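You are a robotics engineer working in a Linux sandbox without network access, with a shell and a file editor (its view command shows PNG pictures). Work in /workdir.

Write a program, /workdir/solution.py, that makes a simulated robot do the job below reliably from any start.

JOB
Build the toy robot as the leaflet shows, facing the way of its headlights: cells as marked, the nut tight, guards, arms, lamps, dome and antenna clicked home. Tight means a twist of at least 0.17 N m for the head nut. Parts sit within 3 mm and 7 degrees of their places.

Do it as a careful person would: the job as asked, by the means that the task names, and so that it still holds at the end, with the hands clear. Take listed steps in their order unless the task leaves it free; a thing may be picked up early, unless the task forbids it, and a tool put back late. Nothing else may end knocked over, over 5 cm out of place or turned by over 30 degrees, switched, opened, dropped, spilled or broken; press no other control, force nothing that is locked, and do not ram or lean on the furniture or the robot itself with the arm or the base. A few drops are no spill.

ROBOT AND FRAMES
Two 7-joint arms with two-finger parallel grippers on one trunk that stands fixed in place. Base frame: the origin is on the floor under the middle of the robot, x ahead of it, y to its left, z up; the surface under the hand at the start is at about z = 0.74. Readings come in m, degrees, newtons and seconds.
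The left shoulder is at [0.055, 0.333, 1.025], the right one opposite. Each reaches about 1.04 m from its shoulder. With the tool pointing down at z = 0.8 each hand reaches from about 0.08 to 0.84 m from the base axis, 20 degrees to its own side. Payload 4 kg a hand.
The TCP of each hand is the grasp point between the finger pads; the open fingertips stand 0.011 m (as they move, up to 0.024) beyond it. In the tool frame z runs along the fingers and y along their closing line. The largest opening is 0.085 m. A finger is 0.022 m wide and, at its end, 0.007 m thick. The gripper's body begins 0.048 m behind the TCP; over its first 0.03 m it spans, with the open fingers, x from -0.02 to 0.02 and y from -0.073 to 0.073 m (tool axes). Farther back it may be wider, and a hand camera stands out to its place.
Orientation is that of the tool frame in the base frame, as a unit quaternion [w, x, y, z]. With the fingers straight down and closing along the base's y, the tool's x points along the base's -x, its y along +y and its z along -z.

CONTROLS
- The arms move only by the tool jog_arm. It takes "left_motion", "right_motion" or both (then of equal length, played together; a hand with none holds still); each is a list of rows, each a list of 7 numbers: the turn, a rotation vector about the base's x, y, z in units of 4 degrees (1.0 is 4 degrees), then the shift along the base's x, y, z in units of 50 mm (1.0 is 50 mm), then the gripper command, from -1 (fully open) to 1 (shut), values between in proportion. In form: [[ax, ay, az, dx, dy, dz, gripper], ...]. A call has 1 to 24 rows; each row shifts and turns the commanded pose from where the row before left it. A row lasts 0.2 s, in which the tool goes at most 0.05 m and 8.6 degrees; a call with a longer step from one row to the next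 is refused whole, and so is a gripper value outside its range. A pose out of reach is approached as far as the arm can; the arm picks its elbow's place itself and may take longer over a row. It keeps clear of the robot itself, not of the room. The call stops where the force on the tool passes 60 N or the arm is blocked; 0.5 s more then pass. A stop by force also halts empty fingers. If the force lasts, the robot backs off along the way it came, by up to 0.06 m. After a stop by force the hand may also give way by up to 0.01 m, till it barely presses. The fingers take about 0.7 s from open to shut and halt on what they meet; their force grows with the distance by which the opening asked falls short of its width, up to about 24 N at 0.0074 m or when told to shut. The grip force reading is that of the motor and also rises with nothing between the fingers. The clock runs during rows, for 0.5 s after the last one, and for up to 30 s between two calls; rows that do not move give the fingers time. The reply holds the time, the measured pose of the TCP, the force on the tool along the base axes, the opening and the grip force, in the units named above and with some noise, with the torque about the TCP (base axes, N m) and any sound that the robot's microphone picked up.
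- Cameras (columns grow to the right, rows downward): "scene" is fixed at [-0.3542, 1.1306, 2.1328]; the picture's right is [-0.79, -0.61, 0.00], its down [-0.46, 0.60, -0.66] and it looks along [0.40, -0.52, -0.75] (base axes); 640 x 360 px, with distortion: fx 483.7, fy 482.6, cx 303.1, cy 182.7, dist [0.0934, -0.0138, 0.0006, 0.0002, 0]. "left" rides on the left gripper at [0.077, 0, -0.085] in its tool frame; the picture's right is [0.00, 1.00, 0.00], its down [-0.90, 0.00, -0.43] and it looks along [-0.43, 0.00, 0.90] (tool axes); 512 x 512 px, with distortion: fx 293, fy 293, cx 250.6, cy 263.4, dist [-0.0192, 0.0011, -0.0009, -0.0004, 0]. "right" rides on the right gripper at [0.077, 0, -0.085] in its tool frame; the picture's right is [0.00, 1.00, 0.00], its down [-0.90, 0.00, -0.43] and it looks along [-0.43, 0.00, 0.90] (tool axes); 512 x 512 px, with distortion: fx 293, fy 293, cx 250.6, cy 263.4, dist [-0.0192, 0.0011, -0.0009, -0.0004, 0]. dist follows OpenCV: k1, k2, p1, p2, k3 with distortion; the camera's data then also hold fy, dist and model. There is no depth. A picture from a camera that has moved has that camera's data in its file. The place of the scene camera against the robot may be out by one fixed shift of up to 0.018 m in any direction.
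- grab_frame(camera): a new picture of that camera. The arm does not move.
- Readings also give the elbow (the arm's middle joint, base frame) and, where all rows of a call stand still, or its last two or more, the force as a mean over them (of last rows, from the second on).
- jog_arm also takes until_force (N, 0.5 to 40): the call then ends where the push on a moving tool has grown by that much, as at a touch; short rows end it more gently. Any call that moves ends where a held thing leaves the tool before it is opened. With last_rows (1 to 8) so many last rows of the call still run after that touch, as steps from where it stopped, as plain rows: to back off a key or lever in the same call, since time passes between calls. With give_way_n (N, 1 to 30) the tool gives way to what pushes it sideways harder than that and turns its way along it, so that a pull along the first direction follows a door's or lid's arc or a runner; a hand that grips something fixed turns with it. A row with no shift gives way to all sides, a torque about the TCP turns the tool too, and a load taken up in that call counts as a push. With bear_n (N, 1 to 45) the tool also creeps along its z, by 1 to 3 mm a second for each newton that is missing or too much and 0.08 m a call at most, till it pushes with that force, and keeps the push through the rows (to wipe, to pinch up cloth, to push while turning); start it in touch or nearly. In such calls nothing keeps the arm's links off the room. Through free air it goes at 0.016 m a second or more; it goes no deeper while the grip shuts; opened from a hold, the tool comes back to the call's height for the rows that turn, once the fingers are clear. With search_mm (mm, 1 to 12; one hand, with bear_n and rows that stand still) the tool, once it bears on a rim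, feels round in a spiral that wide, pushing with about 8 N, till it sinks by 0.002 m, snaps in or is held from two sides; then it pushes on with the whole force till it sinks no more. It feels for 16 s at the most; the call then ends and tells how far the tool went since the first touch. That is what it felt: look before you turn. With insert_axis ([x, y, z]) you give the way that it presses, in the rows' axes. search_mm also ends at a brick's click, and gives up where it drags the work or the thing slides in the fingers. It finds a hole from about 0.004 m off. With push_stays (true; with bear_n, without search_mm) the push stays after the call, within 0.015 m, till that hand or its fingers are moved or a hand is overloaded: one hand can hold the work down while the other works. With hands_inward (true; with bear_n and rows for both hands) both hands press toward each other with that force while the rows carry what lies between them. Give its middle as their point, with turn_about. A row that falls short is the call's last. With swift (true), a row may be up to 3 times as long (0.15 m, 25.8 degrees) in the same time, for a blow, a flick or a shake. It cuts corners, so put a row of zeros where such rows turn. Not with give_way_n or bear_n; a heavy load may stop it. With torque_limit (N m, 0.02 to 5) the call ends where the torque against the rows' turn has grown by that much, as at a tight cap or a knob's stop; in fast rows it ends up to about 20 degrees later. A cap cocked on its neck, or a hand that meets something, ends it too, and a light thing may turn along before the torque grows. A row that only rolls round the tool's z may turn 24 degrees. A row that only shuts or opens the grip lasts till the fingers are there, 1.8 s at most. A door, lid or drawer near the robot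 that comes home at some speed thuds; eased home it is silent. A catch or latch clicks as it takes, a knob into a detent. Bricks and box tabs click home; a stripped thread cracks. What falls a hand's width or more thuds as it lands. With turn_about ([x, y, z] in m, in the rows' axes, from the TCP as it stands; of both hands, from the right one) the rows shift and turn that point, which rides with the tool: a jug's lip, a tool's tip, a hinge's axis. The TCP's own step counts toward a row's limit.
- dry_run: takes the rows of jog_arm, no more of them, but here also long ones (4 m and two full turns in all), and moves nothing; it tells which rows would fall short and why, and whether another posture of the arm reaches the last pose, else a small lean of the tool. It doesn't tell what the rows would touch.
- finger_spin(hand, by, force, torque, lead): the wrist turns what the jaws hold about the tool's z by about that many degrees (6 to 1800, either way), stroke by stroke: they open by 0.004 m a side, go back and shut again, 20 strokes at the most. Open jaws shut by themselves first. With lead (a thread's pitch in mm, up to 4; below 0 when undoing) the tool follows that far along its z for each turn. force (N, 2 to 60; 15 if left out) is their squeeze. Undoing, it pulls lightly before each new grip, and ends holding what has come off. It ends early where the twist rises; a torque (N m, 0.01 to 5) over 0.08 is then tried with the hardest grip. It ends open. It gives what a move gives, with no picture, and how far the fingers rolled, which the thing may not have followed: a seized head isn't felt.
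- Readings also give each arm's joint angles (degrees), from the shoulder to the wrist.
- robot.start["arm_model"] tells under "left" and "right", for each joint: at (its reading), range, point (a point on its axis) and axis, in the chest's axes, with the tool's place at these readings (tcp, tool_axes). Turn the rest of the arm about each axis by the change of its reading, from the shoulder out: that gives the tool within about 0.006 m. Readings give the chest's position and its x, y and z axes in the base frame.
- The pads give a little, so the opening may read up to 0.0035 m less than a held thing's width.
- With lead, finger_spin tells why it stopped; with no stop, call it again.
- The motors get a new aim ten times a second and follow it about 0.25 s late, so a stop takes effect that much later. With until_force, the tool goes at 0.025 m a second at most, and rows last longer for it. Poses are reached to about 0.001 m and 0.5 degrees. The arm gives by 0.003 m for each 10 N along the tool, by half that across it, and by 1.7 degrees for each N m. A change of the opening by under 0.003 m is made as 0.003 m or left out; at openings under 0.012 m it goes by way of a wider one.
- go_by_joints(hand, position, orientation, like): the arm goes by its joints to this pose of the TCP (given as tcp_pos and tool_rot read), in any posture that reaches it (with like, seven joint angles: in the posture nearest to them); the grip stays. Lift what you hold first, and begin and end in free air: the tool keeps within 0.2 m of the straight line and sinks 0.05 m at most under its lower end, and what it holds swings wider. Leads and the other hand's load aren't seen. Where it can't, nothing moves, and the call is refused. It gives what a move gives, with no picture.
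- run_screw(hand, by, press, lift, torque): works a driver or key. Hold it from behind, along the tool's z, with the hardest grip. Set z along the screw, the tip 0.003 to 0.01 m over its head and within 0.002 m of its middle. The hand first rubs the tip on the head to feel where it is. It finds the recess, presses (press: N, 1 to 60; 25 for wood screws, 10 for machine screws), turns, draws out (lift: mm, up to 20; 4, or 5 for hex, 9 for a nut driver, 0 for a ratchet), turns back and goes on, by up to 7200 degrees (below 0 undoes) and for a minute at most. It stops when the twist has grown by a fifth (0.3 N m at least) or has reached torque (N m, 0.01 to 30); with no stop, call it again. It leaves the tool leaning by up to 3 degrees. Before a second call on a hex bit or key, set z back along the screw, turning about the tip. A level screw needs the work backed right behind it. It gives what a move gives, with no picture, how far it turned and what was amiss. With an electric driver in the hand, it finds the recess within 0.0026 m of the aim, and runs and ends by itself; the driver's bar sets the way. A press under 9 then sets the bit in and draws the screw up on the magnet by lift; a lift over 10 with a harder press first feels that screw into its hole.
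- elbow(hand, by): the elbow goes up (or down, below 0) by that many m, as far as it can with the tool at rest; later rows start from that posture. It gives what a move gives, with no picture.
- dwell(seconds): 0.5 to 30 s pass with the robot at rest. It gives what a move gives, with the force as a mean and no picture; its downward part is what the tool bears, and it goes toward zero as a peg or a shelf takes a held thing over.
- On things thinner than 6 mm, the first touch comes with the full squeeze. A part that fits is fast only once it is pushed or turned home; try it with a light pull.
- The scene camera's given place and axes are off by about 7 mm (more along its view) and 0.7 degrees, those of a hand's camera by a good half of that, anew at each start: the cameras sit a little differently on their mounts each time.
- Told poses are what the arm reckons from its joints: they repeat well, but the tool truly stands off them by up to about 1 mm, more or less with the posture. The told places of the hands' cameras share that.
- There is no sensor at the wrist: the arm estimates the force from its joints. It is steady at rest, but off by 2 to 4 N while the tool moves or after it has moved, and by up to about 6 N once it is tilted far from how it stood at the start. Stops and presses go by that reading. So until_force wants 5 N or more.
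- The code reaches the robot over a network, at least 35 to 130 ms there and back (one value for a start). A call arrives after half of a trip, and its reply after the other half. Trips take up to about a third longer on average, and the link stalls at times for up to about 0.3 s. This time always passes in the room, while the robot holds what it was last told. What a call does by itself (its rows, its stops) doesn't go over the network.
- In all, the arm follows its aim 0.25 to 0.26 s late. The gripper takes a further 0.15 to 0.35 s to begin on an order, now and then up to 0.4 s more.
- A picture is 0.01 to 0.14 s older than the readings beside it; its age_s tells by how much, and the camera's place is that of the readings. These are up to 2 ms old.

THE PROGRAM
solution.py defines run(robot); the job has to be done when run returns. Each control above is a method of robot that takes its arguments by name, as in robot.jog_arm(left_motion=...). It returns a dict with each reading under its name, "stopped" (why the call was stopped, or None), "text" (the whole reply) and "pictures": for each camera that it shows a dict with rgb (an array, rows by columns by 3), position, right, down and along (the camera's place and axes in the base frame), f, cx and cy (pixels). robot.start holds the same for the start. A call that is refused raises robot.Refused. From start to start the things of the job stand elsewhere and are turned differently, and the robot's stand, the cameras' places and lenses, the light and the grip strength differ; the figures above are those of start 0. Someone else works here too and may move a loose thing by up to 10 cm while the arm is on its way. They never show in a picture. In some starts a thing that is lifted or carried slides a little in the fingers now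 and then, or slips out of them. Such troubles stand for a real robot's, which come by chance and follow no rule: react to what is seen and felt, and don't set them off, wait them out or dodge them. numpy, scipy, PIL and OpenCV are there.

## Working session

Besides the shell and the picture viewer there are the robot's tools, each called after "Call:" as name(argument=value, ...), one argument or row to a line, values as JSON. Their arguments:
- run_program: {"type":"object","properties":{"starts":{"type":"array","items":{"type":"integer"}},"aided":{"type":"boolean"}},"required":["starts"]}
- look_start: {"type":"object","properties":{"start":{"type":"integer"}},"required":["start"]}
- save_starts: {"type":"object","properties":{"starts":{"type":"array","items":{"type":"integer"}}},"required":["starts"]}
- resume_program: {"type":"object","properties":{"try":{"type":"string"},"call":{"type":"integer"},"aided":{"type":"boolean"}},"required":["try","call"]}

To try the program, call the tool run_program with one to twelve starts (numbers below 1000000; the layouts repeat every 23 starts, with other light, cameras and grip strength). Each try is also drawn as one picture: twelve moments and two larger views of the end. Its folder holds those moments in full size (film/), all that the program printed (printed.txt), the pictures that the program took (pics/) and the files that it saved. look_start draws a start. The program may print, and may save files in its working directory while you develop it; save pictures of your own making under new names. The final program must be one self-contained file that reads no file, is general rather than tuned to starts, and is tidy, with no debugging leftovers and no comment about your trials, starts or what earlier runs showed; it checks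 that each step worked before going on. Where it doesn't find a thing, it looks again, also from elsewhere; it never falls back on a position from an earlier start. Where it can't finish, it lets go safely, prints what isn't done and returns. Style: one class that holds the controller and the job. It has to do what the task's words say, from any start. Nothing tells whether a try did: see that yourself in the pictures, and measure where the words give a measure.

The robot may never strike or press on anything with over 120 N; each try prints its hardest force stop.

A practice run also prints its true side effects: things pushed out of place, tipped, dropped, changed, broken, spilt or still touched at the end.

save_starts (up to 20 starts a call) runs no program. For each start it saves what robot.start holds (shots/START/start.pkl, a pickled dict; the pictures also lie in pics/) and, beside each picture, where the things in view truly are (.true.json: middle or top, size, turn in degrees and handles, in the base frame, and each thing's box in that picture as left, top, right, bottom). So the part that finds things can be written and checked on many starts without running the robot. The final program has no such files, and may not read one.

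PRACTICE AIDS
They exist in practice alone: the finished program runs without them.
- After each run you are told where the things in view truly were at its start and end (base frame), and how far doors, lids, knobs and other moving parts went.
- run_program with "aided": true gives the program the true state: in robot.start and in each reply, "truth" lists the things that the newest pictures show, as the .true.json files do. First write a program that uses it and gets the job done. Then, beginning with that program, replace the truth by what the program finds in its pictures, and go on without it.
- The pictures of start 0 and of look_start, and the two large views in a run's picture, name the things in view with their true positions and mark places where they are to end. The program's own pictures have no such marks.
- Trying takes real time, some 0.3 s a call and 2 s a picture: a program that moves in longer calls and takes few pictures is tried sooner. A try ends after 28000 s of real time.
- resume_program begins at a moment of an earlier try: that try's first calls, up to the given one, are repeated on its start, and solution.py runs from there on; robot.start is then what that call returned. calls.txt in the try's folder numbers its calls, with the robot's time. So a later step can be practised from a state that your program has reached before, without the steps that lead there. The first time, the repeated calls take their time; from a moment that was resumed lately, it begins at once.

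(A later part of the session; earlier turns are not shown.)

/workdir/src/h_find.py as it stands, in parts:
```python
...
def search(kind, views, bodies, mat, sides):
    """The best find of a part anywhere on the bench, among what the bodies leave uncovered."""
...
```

```bash
cd /workdir; cut -c1-230 runs/010_start32/log.txt | tail -n +22
```

```text
  v16 CHECK left guard True [-0.1 -0.0 -0.2 | -0.2 0.3 -0.1] m=0.89
== right guard  #88 t=173 cpu=23
  take guard right cost 2.1 lean 17/18 open 34 at [ 0.36 -0.14  0.75]
    v17 inspect True [0.0 0.5 0.9 | -0.3 -0.1 0.1] m=0.89
  taken True w=22.7/23.0
    v18 held [-0.1 0.1 0.3 | -0.1 -0.4 0.1] m=0.82 n=130
    v18 toy [0.6 -0.1 -0.1 | -0.1 -0.1 0.1] m=0.81 
    v19 held [0.0 -0.0 0.0 | 0.3 0.0 -0.1] m=0.84 n=130
    v19 toy [-0.2 0.1 0.0 | 0.0 0.0 0.0] m=0.78 
  inserted True height 1.3 F [0.7 0.2 3.2]
      #113 t=215 jog_arm {'bear_n': 22}  F=[-3.8 -4.1 21.1] Tq=[-0.14  0.2   0.08] z=817.0 w=23.1 | heard: snap
    v20 toy [0.2 -0.1 -0.2 | 0.0 0.0 0.2] m=0.82 
  v20 CHECK right guard True [-0.1 -0.0 0.2 | -0.3 0.1 -0.1] m=0.93
== right cell  #117 t=220 cpu=24
  take cell left cost 2.1 lean 11/30 open 60 at [0.3  0.59 0.76]
    v21 inspect True [1.4 -0.3 0.3 | 0.3 -0.1 -0.6] m=0.94
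  taken True w=50.1/49.5
    v22 held [-0.3 -0.8 -0.3 | -0.5 -0.5 -0.1] m=0.67 n=181
    v22 toy [0.1 0.3 0.1 | -0.0 0.1 0.1] m=0.66 
    v23 held [-0.8 -0.2 0.9 | -0.1 -0.7 0.4] m=0.61 n=174
    v23 toy [-0.2 0.1 0.2 | 0.1 -0.0 -0.0] m=0.62 
  inserted True height 6.0 F [ 1.5 -0.5 -0.9]
    v24 toy [0.3 0.2 -0.1 | -0.0 -0.0 -0.0] m=0.72 
  v24 CHECK right cell True [0.9 -0.2 0.1 | 0.0 -0.3 0.3] m=0.84
== left cell  #148 t=269 cpu=27
  take cell left cost 2.1 lean 8/38 open 60 at [0.39 0.2  0.76]
    v25 inspect True [-0.6 0.2 0.0 | 0.0 0.0 0.4] m=0.83
  taken True w=50.1/49.5
    v26 held [-0.4 -0.7 0.3 | 0.0 -1.5 0.1] m=0.82 n=173
    v26 toy [-0.1 -0.9 0.3 | 0.2 0.0 -0.3] m=0.75 
    v27 held [-0.5 -0.0 0.5 | -0.2 -0.9 -0.1] m=0.84 n=128
    v27 toy [0.1 0.1 0.1 | 0.0 -0.0 -0.1] m=0.73 
  inserted True height 5.6 F [-0.5  3.3  1.3]
    v28 toy [-0.3 -0.1 -0.4 | -0.0 0.0 0.1] m=0.79 
  v28 CHECK left cell True [-0.1 0.1 -0.2 | 0.0 0.1 0.4] m=0.86
== cover  #177 t=312 cpu=29
  take cover left cost 2.2 lean 45/45 open 77 at [0.44 0.51 0.75]
    v29 inspect True [0.0 0.8 0.2 | -0.0 0.0 0.0] m=0.92
  taken True w=66.0/66.0
    v30 held [0.0 -0.0 -0.6 | -0.1 0.1 -0.1] m=0.89 n=278
    v30 toy [0.2 -0.2 -0.3 | -0.2 0.1 0.2] m=0.89 
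    v31 held [0.0 -0.0 -0.1 | 0.0 -0.0 0.0] m=0.92 n=275
    v31 toy [-0.2 -0.1 0.4 | 0.0 -0.0 -0.0] m=0.89 
  inserted True height -0.2 F [-0.9  2.7  3.9]
    v32 toy [-0.1 0.2 -0.0 | 0.1 0.0 -0.1] m=0.71 
  v32 CHECK cover True [0.0 0.0 -0.1 | -0.1 0.1 0.3] m=0.81
== waist ring  #207 t=366 cpu=31
  take waist ring left cost 2.1 lean 35/45 open 56 at [0.28 0.44 0.75]
    v33 inspect True [-0.1 -0.2 0.9 | -0.2 -1.8 -0.0] m=0.82
  taken True w=44.9/45.5
    v34 held [-0.5 -0.0 1.0 | -0.0 0.2 0.6] m=0.91 n=204
    v34 toy [0.3 0.3 -0.0 | -0.1 0.0 0.1] m=0.78 
    v35 held [-0.3 -0.1 0.5 | 0.1 -0.1 -0.0] m=0.91 n=202
    v35 toy [-0.1 -0.4 -0.1 | 0.0 -0.0 0.0] m=0.82 
  inserted True height -0.1 F [0.3 1.3 4.6]
    v36 toy [0.0 0.3 0.1 | 0.1 0.0 -0.0] m=0.79 
  v36 CHECK waist ring True [0.1 -0.1 -0.7 | -0.8 -0.2 -0.0] m=0.88
== torso  #234 t=410 cpu=33
  take torso left cost 1.7 lean 9/9 open 57 at [0.51 0.37 0.75]
    v37 inspect True [-0.1 -0.3 0.1 | -0.1 -0.1 -0.1] m=0.89
  taken True w=46.0/46.0
    v38 held [0.1 -0.2 -0.1 | 0.1 0.1 0.0] m=0.86 n=444
    v38 toy [-0.2 0.1 -0.5 | -0.1 -0.1 0.0] m=0.70 
    v39 held [-0.1 0.0 0.1 | -0.0 -0.0 0.0] m=0.87 n=444
    v39 toy [-0.1 0.0 -0.1 | -0.0 0.0 -0.0] m=0.72 
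  inserted True height 0.3 F [0.8 0.8 3.3]
    v40 toy [-0.1 -0.2 0.3 | 0.1 0.0 -0.1] m=0.73 
  v40 CHECK torso True [0.2 0.1 0.2 | -0.0 -0.3 -0.1] m=0.85
== backpack  #262 t=456 cpu=35
  take backpack left cost 1.3 lean 0/0 open 47 at [ 0.37 -0.    0.75]
    v41 inspect True [-0.4 0.8 -0.0 | 0.2 0.0 -0.0] m=0.95
  taken True w=36.0/36.0
    v42 held [-1.1 -0.2 -0.2 | 0.2 -2.0 0.1] m=0.46 n=159
    v42 toy [-0.1 0.5 -0.6 | 0.2 -0.1 0.0] m=0.74 parent [-0.3 -0.2 -0.0 | -0.2 0.3 -0.0] m=0.84
    v43 held [-0.5 -0.1 2.5 | 0.1 -1.3 0.0] m=0.93 n=128
    v43 toy [-0.0 -0.2 -0.2 | -0.1 -0.0 0.2] m=0.72 parent [-0.0 -0.0 0.0 | -0.0 0.0 -0.0] m=0.79
  inserted True height 1.5 F [0.4 0.6 6. ]
    v44 toy [0.1 -0.3 0.3 | -0.2 0.1 0.3] m=0.77 parent [0.2 0.1 -0.0 | 0.2 -0.2 0.0] m=0.82
  v44 CHECK backpack True [0.1 0.0 1.3 | 0.2 -0.4 -0.1] m=0.94
== panel  #292 t=506 cpu=39
  take panel left cost 4.3 lean 18/18 open 15 at [0.32 0.3  0.75]
    v45 inspect True [-0.1 0.2 0.2 | -0.0 0.1 -0.0] m=0.78
  taken True w=4.0/4.0
    v46 held [-1.6 -0.1 -0.8 | 0.2 -1.2 -0.1] m=1.00 n=41
    v46 toy [0.4 -0.1 0.2 | 0.1 0.1 -0.4] m=0.71 parent [-0.1 -0.0 -0.0 | -0.0 0.2 0.1] m=0.74
    v47 held [0.1 -0.1 -0.1 | 0.2 0.1 -0.1] m=0.44 n=41
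    v47 toy [-0.1 0.1 0.1 | -0.0 -0.0 0.0] m=0.73 parent [0.3 0.1 0.1 | 0.0 -0.3 0.2] m=0.81
  inserted True height 20.6 F [0.7 0.7 3.1]
    v48 toy [-0.2 -0.5 -0.4 | -0.1 0.2 0.1] m=0.69 parent [0.1 0.1 -0.0 | 0.1 0.0 0.3] m=0.77
  v48 CHECK panel True [-0.2 0.2 1.1 | 0.1 -0.1 0.0] m=0.96
== neck ring  #321 t=550 cpu=41
  take neck ring left cost 2.4 lean 14/27 open 44 at [0.28 0.51 0.75]
    v49 inspect True [-0.8 0.2 0.1 | 1.4 0.1 0.5] m=0.85
  taken True w=34.1/33.4
    v50 held [-0.5 -0.2 0.7 | 0.4 -1.1 -0.6] m=0.84 n=245
    v50 toy [0.5 0.6 0.2 | 0.1 -0.0 0.0] m=0.73 
    v51 held [0.0 -0.0 -0.0 | 0.0 -0.0 -0.0] m=0.82 n=248
    v51 toy [-0.2 0.0 0.1 | -0.0 -0.0 -0.0] m=0.73 
  inserted True height 0.2 F [-2.   0.3  4.9]
    v52 toy [0.2 0.2 0.2 | 0.0 -0.0 0.0] m=0.73 
  v52 CHECK neck ring True [-0.5 -0.3 0.1 | 0.5 1.2 0.0] m=0.67
== head  #349 t=592 cpu=43
  take head left cost 0.2 lean 0/0 open 57 at [0.52 0.57 0.75]
    v54 inspect True [-0.5 -1.1 0.7 | -0.3 0.2 0.3] m=0.68
  taken True w=46.0/46.0
    v55 held [-0.7 0.3 -0.2 | 0.0 0.4 0.2] m=0.60 n=482
    v55 toy [-0.5 -0.5 0.2 | -0.1 0.0 -0.0] m=0.79 
    v56 held [-0.1 0.1 0.0 | -0.1 -0.0 -0.1] m=0.63 n=482
    v56 toy [0.0 0.0 -0.4 | 0.0 0.0 -0.0] m=0.77 
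  inserted True height 0.2 F [-1.   0.4  4.3]
    v57 toy [0.1 0.2 0.0 | 0.2 -0.1 -0.1] m=0.72 
  v57 CHECK head True [-0.2 -0.2 -0.1 | -0.2 0.3 -0.0] m=0.81
== nut  #381 t=640 cpu=46
  take nut left cost 1.7 lean 1/0 open 35 at [0.36 0.44 0.75]
    v58 inspect True [0.1 0.2 0.1 | -0.3 -0.9 0.0] m=0.87
  taken True w=24.8/24.3
    v59 held [-0.2 -0.5 -0.1 | 0.3 0.2 1.8] m=0.84 n=236
    v59 toy [-0.3 0.7 -0.3 | -0.0 -0.0 0.2] m=0.60 parent [-0.0 0.0 -0.1 | 0.1 -0.1 0.1] m=0.57
    v60 held [0.0 0.1 0.0 | -0.3 0.0 0.9] m=0.70 n=237
    v60 toy [0.5 -0.1 0.1 | -0.0 0.1 -0.1] m=0.61 parent [-0.0 -0.1 0.0 | -0.0 -0.0 -0.0] m=0.57
      #402 t=675 jog_arm {'until_force': 6} row 5 (left hand): touch F=[-1.1  0.6  1.3] Tq=[ 0.1  -0.25  0.21] z=997.9 w=24.8 | 
  inserted True height 7.0 F [-1.   0.6  0.8]
      #404 t=680 jog_arm {'bear_n': 5, 'torque_limit': 0.15}  F=[-0.5  2.2  6.4] Tq=[-0.2  0.3  0.2] z=997.1 w=24.8 | 
      #405 t=738 finger_spin {'hand': 'left', 'by': 720, 'lead': 2, 'torque': 0.25, 'force': 20}  F=[-0.8  1.8  1.6] Tq=[-0.27 -0.11  0.08] z=995.2 w=37.6 | fingers rolled: 720.0 strokes: 5
      #406 t=798 finger_spin {'hand': 'left', 'by': 720, 'lead': 2, 'torque': 0.25, 'force': 20}  F=[0.5 0.5 0.7] Tq=[0.03 0.2  0.12] z=993.4 w=37.6 | fingers rolled: 720.0 strokes: 5
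      #407 t=865 finger_spin {'hand': 'left', 'by': 720, 'lead': 2, 'torque': 0.25, 'force': 20} the twist at the wrist rose to the torque asked for F=[-0.2  2.1  1.9] Tq=[-0.31  0.09  0.09] z=991.7 w=37.6 | fingers rolled: 661.0 
    v61 toy [-0.1 0.1 0.5 | -0.0 0.0 -0.0] m=0.73 parent [0.0 0.2 -0.4 | 0.1 -0.1 0.0] m=0.71
  v61 CHECK nut True [0.1 -0.1 0.8 | -0.1 -0.9 0.0] m=0.75
== left arm  #411 t=869 cpu=47
  take arm left cost 1.4 lean 9/9 open 28 at [ 0.56 -0.23  0.75]
    v62 inspect True [-0.6 -0.6 -0.1 | -0.3 -0.1 -0.2] m=0.77
  taken True w=17.9/16.8
    v63 held [-0.5 0.1 -0.2 | -0.1 0.3 0.1] m=0.63 n=167
    v63 toy [-0.3 -0.2 -0.1 | 0.1 0.0 -0.3] m=0.65 parent [-0.2 0.2 -0.5 | 0.1 0.2 -0.2] m=0.66
    v64 held [0.8 -0.1 2.3 | -0.4 2.6 0.3] m=0.71 n=173
    v64 toy [-0.4 0.3 -0.2 | 0.1 0.0 0.0] m=0.62 parent [0.2 0.2 0.0 | 0.2 -0.2 -0.3] m=0.59
  inserted True height -1.6 F [0.  0.6 3.8]
      #440 t=918 jog_arm {'bear_n': 22}  F=[-0.3  0.2  2.4] Tq=[-0.06 -0.16  0.03] z=862.9 w=17.9 | 
    v65 toy [0.2 -0.2 0.1 | -0.0 -0.1 0.0] m=0.51 parent [-0.2 -0.1 -0.1 | -0.1 0.3 0.0] m=0.55
  v65 CHECK left arm False [-0.1 -1.1 13.9 | 2.2 1.3 1.5] m=0.55
    v66 toy [0.1 0.0 0.1 | -0.0 -0.0 0.0] m=0.50 parent [-0.1 -0.0 0.0 | -0.0 0.2 -0.1] m=0.59
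  v66 CHECK left arm False [-0.1 -0.9 13.7 | 1.5 0.9 1.2] m=0.59
== right arm  #446 t=924 cpu=52
  take arm right cost 1.6 lean 9/9 open 28 at [ 0.42 -0.18  0.75]
    v67 inspect True [-0.5 0.5 0.3 | -0.0 -0.2 -0.0] m=0.68
  taken True w=17.9/16.8
    v68 held [-0.6 0.1 0.7 | -0.1 0.2 -0.0] m=0.59 n=190
    v68 toy [0.6 -0.3 0.1 | -0.2 0.0 0.2] m=0.63 parent [-0.2 -0.3 -0.2 | -0.3 -0.1 0.3] m=0.75
    v69 held [0.4 0.1 -0.3 | 0.5 0.1 -0.4] m=0.60 n=192
    v69 toy [-0.8 0.5 -0.8 | 0.2 0.4 -0.0] m=0.65 parent [0.1 0.0 0.5 | -0.3 -0.6 -0.1] m=0.65
  inserted True height 0.5 F [-4.3 -0.8  6.4]
      #471 t=967 jog_arm {'bear_n': 22}  F=[-2.1 -3.8 21.4] Tq=[-0.1 -0.1  0.1] z=912.2 w=17.9 | 
    v70 toy [0.4 -0.1 0.2 | -0.0 -0.2 0.1] m=0.59 parent [0.2 -0.1 -0.1 | -0.1 0.1 0.1] m=0.58
  v70 CHECK right arm False [-0.2 0.1 5.6 | 0.9 3.5 0.0] m=0.58
    v71 toy [0.0 0.0 0.0 | 0.0 0.0 0.0] m=0.00 
  v71 CHECK right arm False [0.0 0.0 0.0 | 0.0 0.0 0.0] m=0.00
== left claw  #478 t=980 cpu=54
  take claw left cost 2.3 lean 9/11 open 29 at [0.33 0.06 0.75]
    v72 inspect True [-0.4 0.4 0.2 | 0.1 -0.2 -0.2] m=0.65
  taken True w=17.9/18.0
    v73 held [0.2 -0.7 -0.6 | 0.5 -0.5 -0.7] m=0.54 n=254
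    v73 toy [-0.0 -0.1 0.3 | -0.0 -0.0 -0.1] m=0.55 parent [-0.0 0.0 0.0 | -0.0 -0.0 0.0] m=0.09
    v74 held [-0.1 -0.2 0.0 | -0.0 -0.1 0.7] m=0.54 n=250
    v74 toy [-0.2 -0.3 -0.2 | -0.0 0.0 -0.0] m=0.52 parent [0.0 -0.0 0.0 | -0.0 -0.0 -0.0] m=0.08
  inserted True height -1.9 F [1.9 0.8 1. ]
      #504 t=1018 jog_arm {}  F=[1.9 0.8 1.2] Tq=[-0.04  0.4   0.2 ] z=931.3 w=23.1 | heard: thud
    v75 toy [0.3 0.1 -0.2 | 0.0 -0.0 -0.0] m=0.50 parent [-0.0 0.0 0.0 | -0.0 -0.0 0.0] m=0.12
  v75 CHECK left claw False [-0.5 -0.3 -3.0 | 2.2 -1.1 -0.0] m=0.15
== right claw  #507 t=1022 cpu=56
  take claw right cost 2.5 lean 11/0 open 43 at [0.26 0.17 0.74]
    v76 inspect True [-1.2 0.5 -1.1 | -0.6 -0.1 -0.0] m=0.70
  taken True w=32.0/32.0
    v77 held [0.1 -1.3 -0.2 | 2.9 0.8 0.2] m=0.59 n=290
    v77 toy [0.8 0.3 0.7 | 0.0 -0.3 0.1] m=0.49 parent [0.1 -0.1 -0.0 | 0.1 0.1 0.2] m=0.46
    v78 held [-0.0 0.0 -0.1 | 0.1 -0.2 0.1] m=0.54 n=288
    v78 toy [-0.2 -0.4 -0.4 | -0.0 0.1 0.0] m=0.50 parent [-0.5 -0.0 1.0 | 0.2 -0.1 0.2] m=0.43
    v79 held [-0.2 -0.0 -0.6 | -0.1 -1.6 0.2] m=0.52 n=291
    v79 toy [-0.2 0.3 -0.1 | 0.0 -0.0 -0.0] m=0.51 parent [0.1 0.2 0.2 | 0.1 0.2 -0.2] m=0.40
    v80 held [-0.4 -0.1 -1.1 | -0.4 -3.0 0.3] m=0.50 n=286
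    v80 toy [0.1 0.3 -0.0 | 0.0 0.1 0.1] m=0.51 parent [0.2 0.1 0.2 | 0.2 0.2 -0.0] m=0.45
  inserted True height -0.7 F [-1.4  0.5  2.3]
    v81 toy [0.2 -0.6 0.5 | -0.0 0.1 0.1] m=0.48 parent [-0.2 -0.0 0.6 | 0.0 0.4 -0.1] m=0.55
  v81 CHECK right claw True [0.1 0.0 -1.5 | -0.6 3.4 -0.5] m=0.68
== green lamp  #555 t=1087 cpu=58
  take green lamp left cost 3.8 lean 9/81 open 26 at [0.32 0.19 0.76]
    v82 inspect True [-0.7 0.2 -0.1 | -0.1 -0.2 0.1] m=1.00
  taken True w=14.8/14.7
    v83 held [-0.1 0.1 -0.4 | -0.3 -1.2 0.2] m=0.71 n=73
    v83 toy [0.4 -0.4 -1.6 | 0.0 -0.2 0.2] m=0.75 parent [0.0 -0.1 0.2 | -0.2 0.0 0.1] m=0.90
    v84 held [0.2 -0.0 -0.1 | 0.2 -0.3 0.0] m=0.62 n=74
    v84 toy [-0.7 0.5 0.2 | 0.1 0.2 -0.1] m=0.75 parent [0.2 -0.1 0.5 | 0.1 -0.1 -0.4] m=0.68
  inserted True height 2.4 F [-1.1  5.8  9.3]
      #583 t=1132 jog_arm {'bear_n': 22}  F=[-2.4  6.7 21.8] Tq=[-0.03 -0.22  0.66] z=959.4 w=14.8 | heard: snap
    v85 toy [0.7 -0.9 -0.1 | -0.2 -0.2 0.1] m=0.68 parent [0.1 -0.1 -0.1 | -0.2 0.2 0.1] m=0.76
  v85 CHECK green lamp True [0.1 0.3 1.7 | 2.1 0.1 -0.0] m=0.78
== red lamp  #587 t=1138 cpu=60
  take red lamp left cost 4.7 lean 0/90 open 26 at [0.36 0.39 0.76]
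    v86 inspect True [-0.4 -0.5 0.0 | -1.0 0.1 -0.7] m=0.84
  taken True w=14.8/14.7
    v87 held [0.1 0.2 -0.4 | -1.0 1.6 -1.3] m=0.75 n=148
    v87 toy [-0.0 1.2 1.4 | 0.1 0.0 -0.9] m=0.39 parent [-0.0 0.5 0.4 | 0.4 -0.3 0.4] m=0.59
    v88 held [-0.6 0.2 1.5 | -1.0 -2.0 -1.0] m=0.58 n=129
    v88 toy [-0.2 0.5 -0.0 | 0.2 0.0 0.6] m=0.50 parent [0.0 0.3 0.1 | -0.2 0.1 -0.3] m=0.53
  inserted True height 2.2 F [1.7 1.2 6.5]
      #615 t=1188 jog_arm {'bear_n': 22}  F=[-2.5  0.7 22.2] Tq=[ 0.69 -0.16  0.19] z=954.8 w=14.8 | heard: snap
    v89 toy [0.2 -0.6 0.2 | -0.2 -0.0 -0.1] m=0.43 parent [-0.1 -0.1 -0.0 | -0.1 0.1 0.4] m=0.61
  v89 CHECK red lamp True [0.2 -0.4 1.2 | -0.1 -2.9 -0.0] m=0.70
== dome  #619 t=1193 cpu=62
  take dome right cost 1.1 lean 7/9 open 53 at [ 0.38 -0.3   0.74]
    v90 inspect True [0.2 0.5 1.0 | 0.1 -0.2 -0.0] m=0.99
  taken True w=41.6/41.6
    v91 held [0.5 0.4 -1.4 | -0.6 0.8 0.7] m=0.77 n=132
    v91 toy [-0.1 -0.5 -0.9 | 0.2 -0.0 0.1] m=0.50 parent [-0.0 -0.1 0.1 | 0.1 0.1 -0.3] m=0.48
    v92 held [0.1 0.1 0.1 | -0.2 1.1 0.5] m=0.72 n=134
    v92 toy [-0.1 -0.1 0.1 | -0.0 -0.1 0.0] m=0.48 parent [0.1 -0.0 0.0 | 0.0 0.1 -0.2] m=0.42
  inserted True height 2.6 F [0.9 1.4 5.5]
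      #648 t=1243 jog_arm {'bear_n': 22}  F=[-1.5 -0.2 20.3] Tq=[-0.47  0.04  0.  ] z=982.5 w=41.6 | heard: snap
    v93 toy [0.2 0.4 0.2 | 0.0 0.0 -0.0] m=0.51 parent [0.1 -0.0 0.1 | 0.0 0.1 -0.0] m=0.43
  v93 CHECK dome True [0.1 0.2 1.0 | 0.0 -0.6 -0.0] m=0.96
== antenna  #652 t=1248 cpu=64
  take antenna right cost 2.1 lean 27/28 open 24 at [ 0.36 -0.25  0.75]
    v94 inspect True [-0.4 1.6 0.3 | 0.3 0.1 -0.0] m=0.88
  taken True w=13.7/13.5
    v95 held [0.1 0.2 -0.8 | -0.2 1.5 -1.7] m=0.62 n=115
    v95 toy [0.3 0.2 0.6 | 0.0 0.1 -0.2] m=0.68 parent [0.0 -0.1 0.2 | -0.2 -0.8 0.4] m=0.92
    v96 held [-0.1 0.0 0.0 | 0.0 -0.4 -0.0] m=0.48 n=115
    v96 toy [0.1 0.3 0.3 | -0.0 -0.1 -0.0] m=0.73 parent [-0.2 -0.0 0.1 | -0.0 0.0 0.0] m=0.89
      #677 t=1290 jog_arm {'until_force': 6} row 5 (right hand): touch F=[0.8 0.9 2.1] Tq=[-0.23  0.3  -0.2 ] z=942.2 w=13.7 | 
    v97 held [0.4 -0.2 -0.4 | 0.2 0.4 0.2] m=0.43 n=117
    v97 toy [-0.2 -0.0 0.1 | -0.0 0.1 -0.1] m=0.70 parent [-0.1 0.0 0.0 | 0.0 0.0 0.0] m=0.88
      #687 t=1300 jog_arm {'until_force': 6} row 4 (right hand): touch F=[ 0.5  1.7 -0.3] Tq=[-0.44  0.07 -0.36] z=941.9 w=13.7 | 
    v98 held [-0.0 0.2 -0.2 | -0.3 -0.6 0.0] m=0.48 n=115
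    v98 toy [0.1 -0.3 -0.1 | -0.0 0.0 0.0] m=0.72 parent [-0.0 0.0 -0.0 | 0.0 -0.0 0.1] m=0.90
  inserted True height -0.0 F [-0.5 -0.5  5.1]
      #700 t=1314 jog_arm {'bear_n': 22}  F=[-2.3 -2.3 20.4] Tq=[-0.08  0.05  0.01] z=928.1 w=13.7 | heard: snap
    v99 toy [-0.1 0.1 -0.1 | -0.1 0.1 -0.1] m=0.68 parent [0.0 0.0 -0.1 | 0.0 -0.0 -0.1] m=0.93
  v99 CHECK antenna True [0.7 -0.0 -0.8 | -0.1 0.7 -0.0] m=0.93
```

View /workdir/runs/010_start32/film.png

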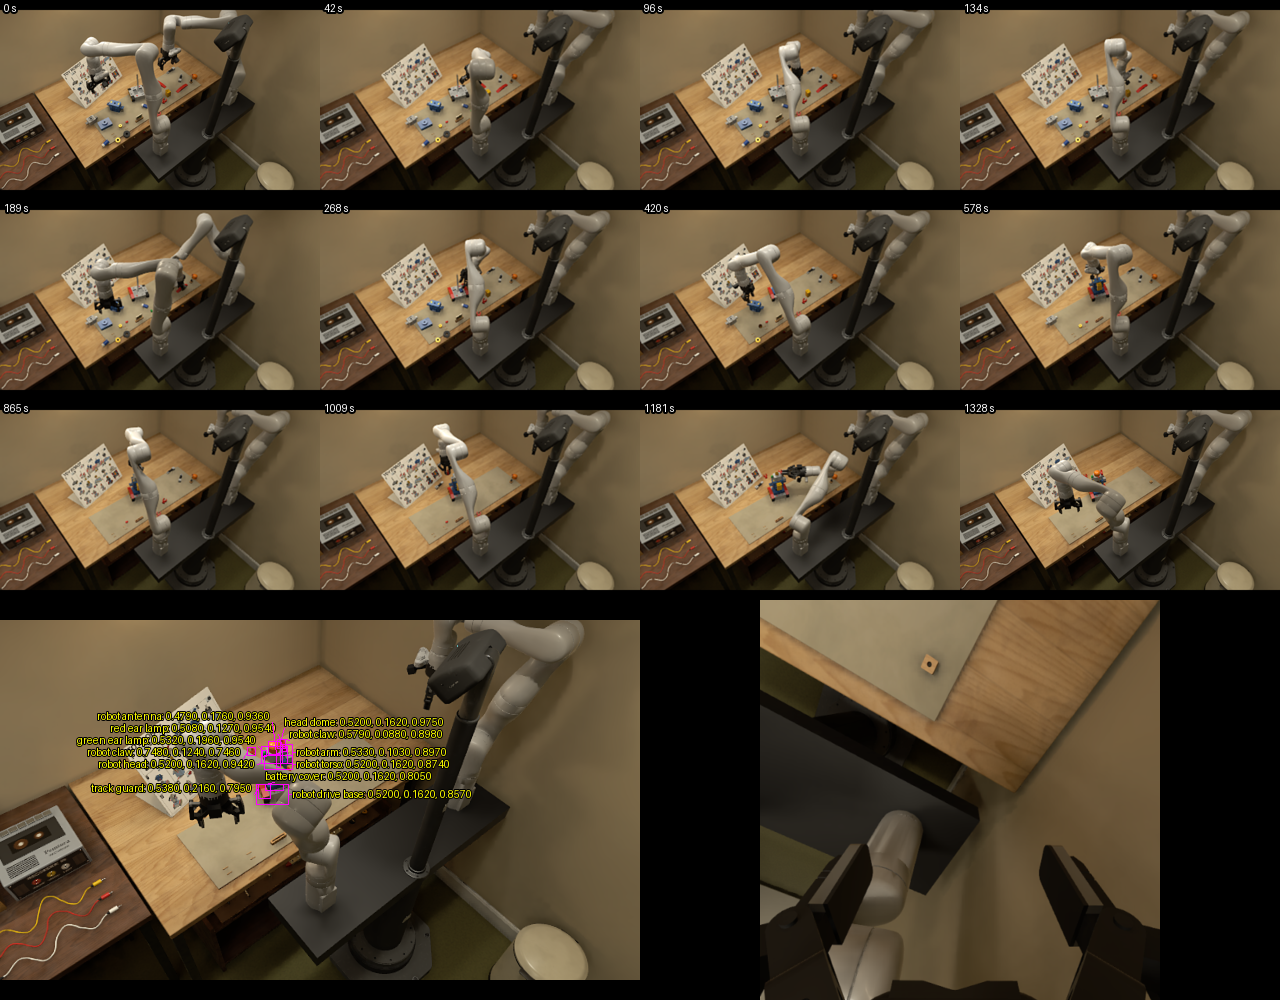

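```bash
cd /workdir; cat > dev/lg.py <<'E'
import sys,re
def nums(s): return [float(x) for x in re.findall(r'-?\d+\.\d',s)]
run=sys.argv[1]; only=sys.argv[2:]
import glob
for d in sorted(glob.glob(f'/workdir/runs/{run}*/log.txt')):
    print('#####',d.split('/')[-2]); t=open(d).read()
    for blk in re.split(r'(?m)^(?===)',t):
        L=blk.split('\n'); head=L[0]
        if only and not any(o in head for o in only): continue
        out=[]; bad=False
        for l in L[1:]:
            m=re.search(r'\[([^\]]*\|[^\]]*)\] m=(\S+)',l); big=False
            if m:
                v=nums(m.group(1)); big=max(map(abs,v[:3]))>1.8 or max(map(abs,v[3:]))>2.5 or float(m.group(2))<0.4
            if 'False' in l or 'FAIL' in l or '!!' in l or 'RECOVER' in l or 'Error' in l or 'thud' in l or 'crack' in l: bad=True
            if re.match(r'\s+v\d+ (held|toy|inspect)',l) and not big and 'False' not in l: continue
            if l.startswith('  File') or '~~' in l or l.startswith('    return') or l.startswith('    raise') or l.startswith('    if') or l.startswith('    try') or l.startswith('Traceback') or l.startswith('  taken True') or not l: continue
            l=re.sub(r' Tq=\[[^\]]*\]','',l); l=re.sub(r' +',' ',l).replace("jog_arm ",'').replace("'",'')
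            if big and 'CHECK' in l: bad=True
            out.append(l[:170])
        if bad or only or head.startswith('survey'): print(head); print('\n'.join(out))
E
python dev/lg.py 010_start35; python dev/lg.py 010_start48; python dev/lg.py 010_start51
```

```text
##### 010_start35
survey t=54 cpu=16 base [0.42 0.02] -179 missing []

== left cell  #122 t=217 cpu=22
 take cell left cost 3.2 lean 23/53 open 60 at [0.28 0.42 0.76]
 TRAVEL FAILED right [ 0.28 -0.34 1.08] [-138.5 -395.7 219.1 | 24.9 -15.5 -58.8] [55.0, 56.9, -1.3, 55.6, 15.5, 91.7, 31.2] [[ -2.91 -12.44 -0. 110.93 0. 81.51 32.91]]
 TRAVEL FAILED left [0.42 0.01 0.85] [-99.5 -10.1 -23.7 | -1.8 -2.0 2.8] [6.3, 44.8, -3.2, 99.9, -66.2, 54.7, -47.1] [[ 11.72 41.56 0. 123.13 -90.05 50.81 -19.44]]
 inserted False height 6.1 F [34. -0.2 10.1]
RuntimeError: the left cell did not go in
##### 010_start48
survey t=57 cpu=16 base [0.63 0.19] 0 missing []

== right guard  #69 t=135 cpu=19
 take guard right cost 2.0 lean 9/9 open 34 at [ 0.57 -0.01 0.75]
 inserted True height 1.8 F [-1.6 -1.9 3.8]
 #96 t=179 {bear_n: 22} F=[-7.9 -8. 22.8] z=817.4 w=22.8 | 
 v17 CHECK right guard True [-0.1 0.1 1.9 | 0.0 -0.1 0.2] m=0.86
 #107 t=206 {bear_n: 30} F=[-8.9 4.9 30.3] z=826.4 w=0.0 | 
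 v18 toy [0.0 0.0 0.0 | 0.0 0.0 0.0] m=0.00 
 v18 CHECK right guard False [0.0 0.0 0.0 | 0.0 0.0 0.0] m=0.00
== cover  #168 t=298 cpu=25
 take cover left cost 2.5 lean 27/28 open 72 at [0.49 0.53 0.75]
 #192 t=336 {until_force: 12} row 8 (left hand): touch F=[ 2.3 -1.3 0.1] z=962.4 w=65.5 | 
 #194 t=340 {until_force: 8} row 10 (left hand): touch F=[ 1.5 -1.9 3.2] z=951.2 w=65.5 | 
 inserted True height 138.6 F [ 1.2 -2.5 3.3]
 #196 t=342 {} F=[0.6 0.2 1.2] z=951.7 w=72.0 | heard: thud
 v30 CHECK cover True [-0.2 -0.7 -0.7 | -0.1 0.0 1.9] m=0.82
== backpack  #256 t=447 cpu=32
 take backpack right cost 1.7 lean 17/18 open 47 at [ 0.58 -0.28 0.75]
 inserted True height 2.5 F [-5.1 0.2 4.8]
 v42 CHECK backpack False [-1.1 -0.4 2.5 | 0.0 -1.3 0.0] m=0.75
== left arm  #414 t=888 cpu=44
 take arm left cost 1.8 lean 9/9 open 28 at [ 0.63 -0.12 0.75]
 inserted True height -0.1 F [-1.5 1.3 3.1]
 #443 t=934 {bear_n: 22} F=[ 1.7 2.3 17.1] z=901.0 w=18.0 | 
 v62 CHECK left arm False [-0.1 0.6 5.5 | 0.5 2.0 -0.0] m=0.67
 v63 CHECK left arm False [-0.5 0.4 2.9 | 0.0 2.8 -0.0] m=0.69
== right claw  #538 t=1087 cpu=56
 take claw left cost 2.4 lean 0/1 open 43 at [0.44 0.04 0.75]
 v76 inspect True [-0.7 -2.0 0.0 | -0.6 0.3 -0.0] m=0.73
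 #563 t=1127 {until_force: 6} row 5 (left hand): touch F=[ 3.3 0.2 -0.1] z=931.2 w=31.7 | 
 inserted True height 0.4 F [5.5 0.7 4.8]
 v80 CHECK right claw True [0.4 -0.2 1.3 | -0.0 2.8 0.1] m=0.72
== green lamp  #579 t=1143 cpu=57
 take green lamp right cost 3.9 lean 1/0 open 26 at [ 0.38 -0.21 0.74]
 v81 inspect True [-5.1 9.4 7.5 | 87.0 23.7 19.6] m=0.95
 taken False w=25.9/14.7
== green lamp  #584 t=1159 cpu=127
RuntimeError: the green lamp is not fitted
##### 010_start51
survey t=57 cpu=17 base [0.42 0.04] -180 missing []

== right guard  #58 t=115 cpu=19
 take guard right cost 2.4 lean 7/9 open 34 at [ 0.38 -0.35 0.75]
 v13 inspect True [-0.5 1.1 2.9 | 1.2 0.7 -0.4] m=0.86
 inserted True height 1.6 F [ 1.8 -1.7 4.7]
 #86 t=163 {bear_n: 22} F=[-2.7 -4.9 21.6] z=819.1 w=22.8 | 
 v16 CHECK right guard True [-0.0 0.1 1.3 | -0.0 0.0 0.3] m=0.90
 #94 t=184 {until_force: 8} row 7 (left hand): touch F=[-2. 0.3 1.3] z=826.3 w=0.0 | 
 #95 t=187 {bear_n: 30} F=[-7.5 4.1 29.5] z=824.9 w=0.0 | heard: snap
 v17 toy [0.0 0.0 0.0 | 0.0 0.0 0.0] m=0.00 
 v17 CHECK right guard False [0.0 0.0 0.0 | 0.0 0.0 0.0] m=0.00
== left cell  #126 t=236 cpu=25
 take cell left cost 2.1 lean 16/30 open 60 at [0.53 0.36 0.76]
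 v23 held [-3.4 -0.2 -0.1 | -1.5 -3.3 -0.2] m=0.68 n=182
 #149 t=273 {until_force: 8} row 3 (left hand): touch F=[-2.8 -0.2 -0.1] z=819.1 w=50.2 | 
 inserted True height 10.8 F [-2.8 -0.1 -0.1]
 v25 CHECK left cell False [-0.6 0.1 4.5 | -0.5 -11.6 -0.5] m=0.59
== cover  #154 t=278 cpu=27
 take cover left cost 2.5 lean 27/27 open 77 at [0.36 0.47 0.75]
 #182 t=327 {until_force: 8} row 4 (left hand): touch F=[-1.5 0.1 1.9] z=819.5 w=66.1 | 
 inserted True height 7.5 F [-2.8 -1.9 3. ]
 v29 CHECK cover False [1.1 1.3 7.5 | 2.6 -2.5 -0.3] m=0.78
== waist ring  #187 t=333 cpu=30
 take waist ring left cost 3.0 lean 47/45 open 56 at [0.24 0.46 0.75]
 v30 inspect True [-0.1 0.1 2.0 | -0.2 -0.9 0.0] m=0.82
 #210 t=367 {until_force: 12} row 4 (left hand): touch F=[-2. -0.4 -0.6] z=983.2 w=44.8 | 
 #212 t=370 {until_force: 8} row 4 (left hand): touch F=[-1.4 -0.4 0.2] z=983.1 w=44.8 | 
 inserted True height 132.6 F [-1.5 -0.4 -0.1]
 #214 t=372 {} F=[-1.5 0. -0.3] z=983.2 w=51.3 | heard: thud
 v33 CHECK waist ring False [0.3 0.3 7.7 | 2.4 -1.8 -0.0] m=0.88
== torso  #217 t=375 cpu=32
 take torso left cost 1.7 lean 9/9 open 57 at [0.42 0.24 0.75]
 #242 t=417 {until_force: 8} row 4 (left hand): touch F=[-1.6 1.1 1.4] z=922.8 w=46.0 | 
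 inserted True height 9.2 F [-2.2 1.2 1.3]
 v37 CHECK torso False [0.4 -0.3 8.2 | 0.4 -0.6 -0.2] m=0.70
== neck ring  #307 t=512 cpu=40
 take neck ring right cost 4.1 lean 36/54 open 39 at [ 0.54 -0.02 0.74]
 taken False w=38.8/33.4
== neck ring  #319 t=534 cpu=43
 take neck ring right cost 4.1 lean 37/54 open 39 at [ 0.54 -0.02 0.74]
 v47 inspect False [0.0 0.0 0.0 | 0.0 0.0 0.0] m=0.11
 taken False w=38.8/33.4
== neck ring  #322 t=539 cpu=45
 RECOVER neck ring True [ 0.54 -0.02 0.74] [ 0.59 -0.06 0.74]
 take neck ring left cost 2.7 lean 55/36 open 44 at [ 0.59 -0.06 0.74]
 v51 held [-4.5 -1.0 0.4 | 1.8 -3.2 0.1] m=0.65 n=298
== neck ring  #388 t=652 cpu=49
 take neck ring right cost 0.6 lean 0/0 open 44 at [0.41 0.23 0.76]
RuntimeError: the neck ring is not fitted
```

```bash
cd /workdir; python dev/lg.py 010_start53; python dev/lg.py 010_start57;  grep -h -E "finger_spin|CHECK nut|torque_limit" runs/010_start{48,53,57}/log.txt | sed "s/{.*}//" | cut -c1-200
```

```text
##### 010_start53
survey t=55 cpu=17 base [0.58 0.03] -14 missing []

== right guard  #72 t=130 cpu=21
 take guard right cost 5.2 lean 0/0 open 34 at [ 0.69 -0.01 0.74]
 taken False w=33.8/23.0
== right guard  #85 t=156 cpu=25
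 take guard right cost 5.0 lean 0/0 open 34 at [ 0.69 -0.01 0.74]
 v15 inspect False [0.0 0.0 0.0 | 0.0 0.0 0.0] m=0.17
 taken False w=33.8/23.0
== right guard  #89 t=161 cpu=28
 RECOVER guard True [ 0.69 -0.01 0.74] [ 0.68 -0.01 0.74]
 take guard left cost 5.6 lean 9/9 open 28 at [ 0.68 -0.01 0.74]
 inserted True height 1.0 F [-0.7 -1.9 3.4]
 #122 t=227 {bear_n: 22} F=[-6.3 2.3 21.8] z=823.4 w=22.7 | 
 v21 CHECK right guard True [-0.0 -0.1 1.4 | -0.1 0.3 0.5] m=0.87
 #130 t=245 {bear_n: 30} F=[-8.4 4.3 30.1] z=826.2 w=0.0 | heard: snap
 v22 CHECK right guard True [-0.1 0.3 -0.3 | 0.5 0.1 0.3] m=0.85
== panel  #362 t=627 cpu=68
 take panel left cost 4.1 lean 18/18 open 15 at [0.42 0.2 0.75]
 inserted True height 21.1 F [-1.6 -4.2 2.6]
 v55 CHECK panel False [-0.3 0.1 10.4 | -0.9 -0.1 -0.2] m=0.81
== left arm  #480 t=997 cpu=76
 take arm left cost 2.0 lean 5/0 open 28 at [ 0.44 -0.13 0.75]
 inserted True height -1.9 F [-3.5 0.9 1.7]
 #509 t=1044 {bear_n: 22} F=[1.6 0.9 9. ] z=869.2 w=18.0 | 
 v71 CHECK left arm False [-0.0 -0.5 5.6 | 4.0 -1.5 1.8] m=0.55
 v72 CHECK left arm False [-0.2 -0.8 5.7 | 3.3 -1.1 2.1] m=0.54
== right arm  #515 t=1050 cpu=82
 take arm right cost 1.4 lean 10/9 open 28 at [ 0.58 -0.19 0.75]
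 inserted True height -1.6 F [-3.8 -0.9 3. ]
 #544 t=1096 {bear_n: 22} F=[ 1. -0.7 1.9] z=862.1 w=18.0 | 
 v76 CHECK right arm False [-0.0 -1.1 15.7 | -1.6 2.3 -0.2] m=0.64
 v77 toy [0.0 0.0 0.0 | 0.0 0.0 0.0] m=0.00 
 v77 CHECK right arm False [0.0 0.0 0.0 | 0.0 0.0 0.0] m=0.00
== left claw  #552 t=1109 cpu=84
 take claw left cost 2.4 lean 1/4 open 43 at [ 0.41 -0.07 0.75]
 inserted True height -1.3 F [-0.3 -1.2 0.8]
 v81 CHECK left claw False [-0.5 -0.7 11.0 | 1.1 -0.5 0.5] m=0.16
== right claw  #580 t=1148 cpu=86
 take claw right cost 3.4 lean 1/0 open 29 at [ 0.47 -0.27 0.75]
 v83 toy [-0.1 0.9 -0.1 | -0.1 -0.1 -0.0] m=0.34 parent [-0.0 -0.0 0.0 | 0.0 -0.0 -0.0] m=0.12
 inserted True height -0.6 F [ 1.9 -0.3 0.9]
 #604 t=1186 {} F=[1.6 0.8 2.3] z=920.0 w=23.0 | heard: thud
 v85 toy [0.5 -0.0 0.3 | -0.0 -0.0 0.1] m=0.32 parent [0.0 0.0 -0.0 | -0.0 -0.0 0.0] m=0.14
 v85 CHECK right claw False [-0.7 -0.8 11.3 | 2.0 -1.8 1.8] m=0.14
== green lamp  #607 t=1189 cpu=88
 take green lamp left cost 5.5 lean 63/27 open 26 at [ 0.66 -0.12 0.76]
 v86 inspect False [0.0 0.0 0.0 | 0.0 0.0 0.0] m=0.09
 taken False w=25.9/14.7
== green lamp  #612 t=1212 cpu=93
 RECOVER green lamp True [ 0.66 -0.12 0.76] [ 0.67 -0.16 0.76]
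 take green lamp left cost 4.0 lean 18/72 open 26 at [ 0.67 -0.16 0.76]
 v89 inspect True [-0.7 -1.2 -3.2 | -0.0 0.1 -1.0] m=0.75
 v90 toy [0.5 -1.2 0.0 | -0.2 0.2 0.4] m=0.34 parent [-0.3 1.0 -0.1 | 0.1 -0.2 -0.2] m=0.71
 #651 t=1289 {until_force: 8} row 3 (left hand): touch F=[ 0.1 -1.2 5.3] z=964.7 w=14.8 | 
 inserted True height 1.8 F [-1. -2. 4.3]
 #653 t=1292 {bear_n: 22} F=[-4.1 1.7 22.7] z=963.2 w=14.8 | heard: snap
 v92 toy [0.0 0.4 0.3 | 0.1 -0.0 0.2] m=0.36 parent [-0.2 0.6 -0.1 | 0.3 0.0 -0.4] m=0.72
 v92 CHECK green lamp True [-0.3 -0.8 0.3 | -1.7 0.3 -0.0] m=0.77
== red lamp  #657 t=1297 cpu=97
 take red lamp right cost 3.3 lean 0/91 open 26 at [ 0.54 -0.23 0.76]
 v93 inspect True [-6.3 4.4 -7.3 | 96.1 4.7 -68.1] m=0.66
 taken False w=25.9/14.7
== red lamp  #662 t=1311 cpu=98
 take red lamp right cost 2.1 lean 1/1 open 26 at [ 0.53 -0.23 0.75]
 v94 inspect True [-6.0 6.4 7.3 | 50.7 73.6 -14.6] m=0.95
 taken False w=25.9/14.7
== red lamp  #665 t=1316 cpu=98
 take red lamp right cost 3.3 lean 0/91 open 26 at [ 0.52 -0.22 0.76]
 v96 toy [-0.4 0.3 0.3 | 0.2 0.2 -0.5] m=0.32 parent [0.5 -1.1 0.2 | 0.6 -0.0 -0.4] m=0.63
 v97 held [-0.6 0.1 1.2 | 0.0 -3.8 0.6] m=0.43 n=122
 v97 toy [0.5 1.9 0.4 | 0.6 -0.1 -0.4] m=0.39 parent [-0.3 -0.0 0.3 | -0.1 0.0 0.7] m=0.56
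 inserted True height 2.2 F [1.8 2.9 4.9]
 #692 t=1372 {bear_n: 22} F=[-0.9 -0.2 21.7] z=958.0 w=14.8 | heard: snap
 v98 toy [-0.7 0.6 -0.6 | -0.5 0.1 0.1] m=0.31 parent [-0.2 -0.1 0.3 | -0.5 -0.1 0.6] m=0.48
 v98 CHECK red lamp True [0.8 -0.7 1.6 | 0.2 -2.7 -0.0] m=0.61
== antenna  #728 t=1424 cpu=109
 take antenna right cost 2.1 lean 27/28 open 24 at [ 0.46 -0.34 0.75]
 #753 t=1466 {until_force: 6} row 5 (right hand): touch F=[ 1.3 -1.7 0. ] z=940.9 w=13.7 | 
 #763 t=1474 {until_force: 6} row 4 (right hand): touch F=[ 3.1 -0.7 0.5] z=941.1 w=13.7 | 
 #772 t=1482 {until_force: 6} row 5 (right hand): touch F=[ 0.1 -0.7 0.6] z=941.2 w=13.7 | 
 #782 t=1490 {until_force: 6} row 5 (right hand): touch F=[ 1.6 -1. 0.7] z=940.9 w=13.7 | 
 #792 t=1499 {until_force: 6} row 4 (right hand): touch F=[-0.8 -0.1 0. ] z=940.9 w=13.7 | 
 #802 t=1508 {until_force: 6} row 4 (right hand): touch F=[ 1.9 -2.4 1.4] z=940.7 w=13.7 | 
 #812 t=1516 {until_force: 6} row 5 (right hand): touch F=[ 0.7 -1.2 -0.5] z=940.8 w=13.7 | 
 v112 held [-2.0 -0.3 0.9 | 0.4 -3.3 -0.1] m=0.42 n=115
 #822 t=1525 {until_force: 6} row 5 (right hand): touch F=[ 0.3 -2.2 1.7] z=941.2 w=13.7 | 
 #832 t=1534 {until_force: 6} row 4 (right hand): touch F=[ 0.8 -2.4 2.4] z=941.5 w=13.7 | 
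 #842 t=1542 {until_force: 6} row 4 (right hand): touch F=[ 2.4 0. -0.6] z=941.2 w=13.7 | 
 inserted False height 12.2 F [ 2.4 0. -0.7]
RuntimeError: the antenna did not go in
##### 010_start57
survey t=55 cpu=16 base [0.53 0.13] 4 missing []

== backpack  #245 t=402 cpu=33
 take backpack right cost 1.3 lean 0/0 open 47 at [ 0.53 -0.24 0.75]
 inserted True height 2.2 F [-0.1 -1.3 5.6]
 v40 CHECK backpack True [-0.6 0.1 2.0 | -0.0 -1.1 0.0] m=0.74
== panel  #276 t=454 cpu=36
 take panel left cost 4.2 lean 27/27 open 15 at [0.32 0.29 0.75]
 #301 t=498 {until_force: 6} row 4 (left hand): touch F=[ 2.5 -0.8 2.5] z=948.8 w=4.0 | 
 inserted True height 20.8 F [ 2.7 -1.9 1.8]
 v44 CHECK panel False [-0.9 0.1 17.0 | -1.2 1.8 0.4] m=0.80
== nut  #386 t=634 cpu=46
 take nut left cost 1.1 lean 0/0 open 35 at [0.37 0.01 0.75]
 v56 inspect True [1.4 1.7 17.9 | 179.5 -0.0 -0.7] m=0.78
 taken False w=35.7/24.3
== left arm  #465 t=956 cpu=53
 take arm left cost 1.8 lean 10/9 open 22 at [ 0.42 -0.16 0.75]
 inserted True height -0.4 F [-0.6 0.7 2.3]
 #493 t=1001 {bear_n: 22} F=[-0.8 2.7 17.4] z=902.1 w=18.1 | the right upper arm leant on something, up to 8 N
 v70 CHECK left arm False [-0.5 0.2 4.5 | 0.5 4.0 -0.0] m=0.66
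 v71 CHECK left arm False [-0.5 0.2 4.3 | 0.6 4.0 -0.1] m=0.66
== right arm  #518 t=1044 cpu=60
 take arm left cost 1.7 lean 18/18 open 28 at [0.39 0.03 0.75]
 inserted True height 0.5 F [ 0.8 -0.7 5.1]
 #544 t=1084 {bear_n: 22} F=[ 1.2 -0.6 21.4] z=910.3 w=18.1 | 
 v78 CHECK right arm False [-1.2 -0.1 2.2 | 0.1 2.3 -0.2] m=0.64
 v79 CHECK right arm False [-0.8 -0.0 2.4 | 0.0 2.1 -0.2] m=0.63
== left claw  #550 t=1091 cpu=62
 take claw left cost 2.5 lean 0/4 open 43 at [ 0.55 -0.11 0.75]
 inserted True height -1.5 F [3.7 2.2 1.9]
 v83 CHECK left claw False [-0.1 0.1 -0.1 | 0.5 6.2 0.1] m=0.72
== right claw  #580 t=1134 cpu=64
 take claw right cost 4.3 lean 17/3 open 29 at [0.28 0.1 0.75]
 TRAVEL FAILED right [0.26 0.1 0.83] [-23.1 442.6 -252.6 | 0.9 -16.9 0.5] [33.0, -14.9, 25.7, 111.5, 7.0, 82.3, 20.7] [[ 75.76 35.63 -0. 105.18 26.85 37.8 -66.72]]
 taken False w=85.3/18.0
== right claw  #582 t=1142 cpu=85
 take claw right cost 4.3 lean 17/3 open 29 at [0.28 0.1 0.75]
 TRAVEL FAILED right [0.26 0.1 0.83] [-23.1 442.7 -252.5 | 0.9 -16.9 0.5] [33.1, -14.9, 25.8, 111.5, 7.1, 82.3, 20.7] [[ 75.76 35.63 -0. 105.18 26.85 37.8 -66.72]]
 taken False w=85.3/18.0
== right claw  #583 t=1163 cpu=103
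 take claw right cost 4.3 lean 17/3 open 29 at [0.28 0.1 0.75]
 TRAVEL FAILED right [0.26 0.1 0.83] [-23.1 442.7 -252.5 | 0.9 -16.9 0.5] [33.1, -14.9, 25.8, 111.5, 7.1, 82.3, 20.7] [[ 75.76 35.63 -0. 105.18 26.85 37.8 -66.72]]
 taken False w=85.3/18.0
== right claw  #584 t=1182 cpu=121
 take claw right cost 4.3 lean 17/3 open 29 at [0.28 0.1 0.75]
 TRAVEL FAILED right [0.26 0.1 0.83] [-23.1 442.7 -252.5 | 0.9 -16.9 0.5] [33.1, -14.9, 25.8, 111.5, 7.1, 82.3, 20.7] [[ 75.76 35.63 -0. 105.18 26.85 37.8 -66.72]]
 taken False w=85.3/18.0
== right claw  #585 t=1202 cpu=140
 take claw right cost 4.3 lean 17/3 open 29 at [0.28 0.1 0.75]
 TRAVEL FAILED right [0.26 0.1 0.83] [-23.1 442.7 -252.5 | 0.9 -16.9 0.5] [33.1, -14.9, 25.8, 111.5, 7.1, 82.3, 20.7] [[ 75.76 35.63 -0. 105.18 26.85 37.8 -66.72]]
 taken False w=85.3/18.0
== right claw  #586 t=1221 cpu=157
 take claw right cost 4.3 lean 17/3 open 29 at [0.28 0.1 0.75]
 TRAVEL FAILED right [0.26 0.1 0.83] [-23.1 442.7 -252.5 | 0.9 -16.9 0.5] [33.1, -14.9, 25.8, 111.5, 7.1, 82.3, 20.7] [[ 75.76 35.63 -0. 105.18 26.85 37.8 -66.72]]
 taken False w=85.3/18.0
RuntimeError: the right claw is not fitted
      #405 t=693 jog_arm  row 3 (left hand): the torque grew by the amount asked; the commanded pose is now the measured one F=[0.5 0.7 2.1] Tq=[-0.4   0.03 -0.07] z=995.9 w=24.5 | 
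      #407 t=752 finger_spin   F=[0.9 0.4 1.3] Tq=[-0.06 -0.14 -0.34] z=994.3 w=37.7 | fingers rolled: 720.0 strokes: 5
      #408 t=811 finger_spin   F=[1.8 0.9 0.3] Tq=[-0.29  0.1  -0.05] z=991.9 w=37.7 | fingers rolled: 720.0 strokes: 5
      #409 t=870 finger_spin   F=[1.6 0.9 1.2] Tq=[-0.28  0.13 -0.12] z=989.6 w=37.7 | fingers rolled: 720.0 strokes: 5
      #410 t=883 finger_spin  the twist at the wrist rose to the torque asked for F=[0.6 0.6 0.8] Tq=[-0.31  0.02 -0.1 ] z=989.6 w=37.7 | fingers rolled: 18.0 strokes: 2 stopped: the twist at the wris
  v58 CHECK nut True [-0.7 -0.1 0.7 | 0.6 0.5 0.0] m=0.68
      #473 t=807 jog_arm   F=[ 1.1 -5.2  3.6] Tq=[ 0.08 -0.04 -0.05] z=997.0 w=24.8 | 
      #474 t=867 finger_spin   F=[-0.3 -2.8 -0.1] Tq=[ 0.48  0.11 -0.03] z=994.4 w=37.1 | fingers rolled: 720.0 strokes: 5
      #475 t=926 finger_spin   F=[ 0.2 -0.7 -0.4] Tq=[0.26 0.28 0.11] z=992.3 w=37.1 | fingers rolled: 720.0 strokes: 5
      #476 t=993 finger_spin  the twist at the wrist rose to the torque asked for F=[ 0.5 -1.4  0.2] Tq=[0.38 0.2  0.08] z=990.5 w=37.1 | fingers rolled: 662.0 strokes: 6 stopped: the twist at the wri
  v67 CHECK nut True [0.2 0.4 -0.7 | 1.0 -0.7 -0.0] m=0.79
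      #458 t=767 jog_arm   F=[ 3.7 -1.9  2.8] Tq=[ 0.09 -0.07 -0.16] z=996.0 w=23.9 | the right upper arm leant on something, up to 8 N
      #459 t=826 finger_spin   F=[ 0.8 -0.5  0.4] Tq=[ 0.19  0.1  -0.06] z=994.3 w=37.6 | the right upper arm leant on something, up to 15 N fingers rolled: 720.0 strokes: 5
      #460 t=886 finger_spin   F=[ 0.4 -1.1 -0.9] Tq=[ 0.24  0.1  -0.02] z=991.4 w=37.6 | the right upper arm leant on something, up to 14 N fingers rolled: 720.0 strokes: 5
      #461 t=952 finger_spin  the twist at the wrist rose to the torque asked for F=[ 1.7  1.6 -1.5] Tq=[-0.19  0.26 -0.08] z=990.2 w=37.6 | the right upper arm leant on something, up to 12 N fingers 
  v66 CHECK nut True [0.4 -0.2 0.7 | 0.2 0.6 0.0] m=0.77
```

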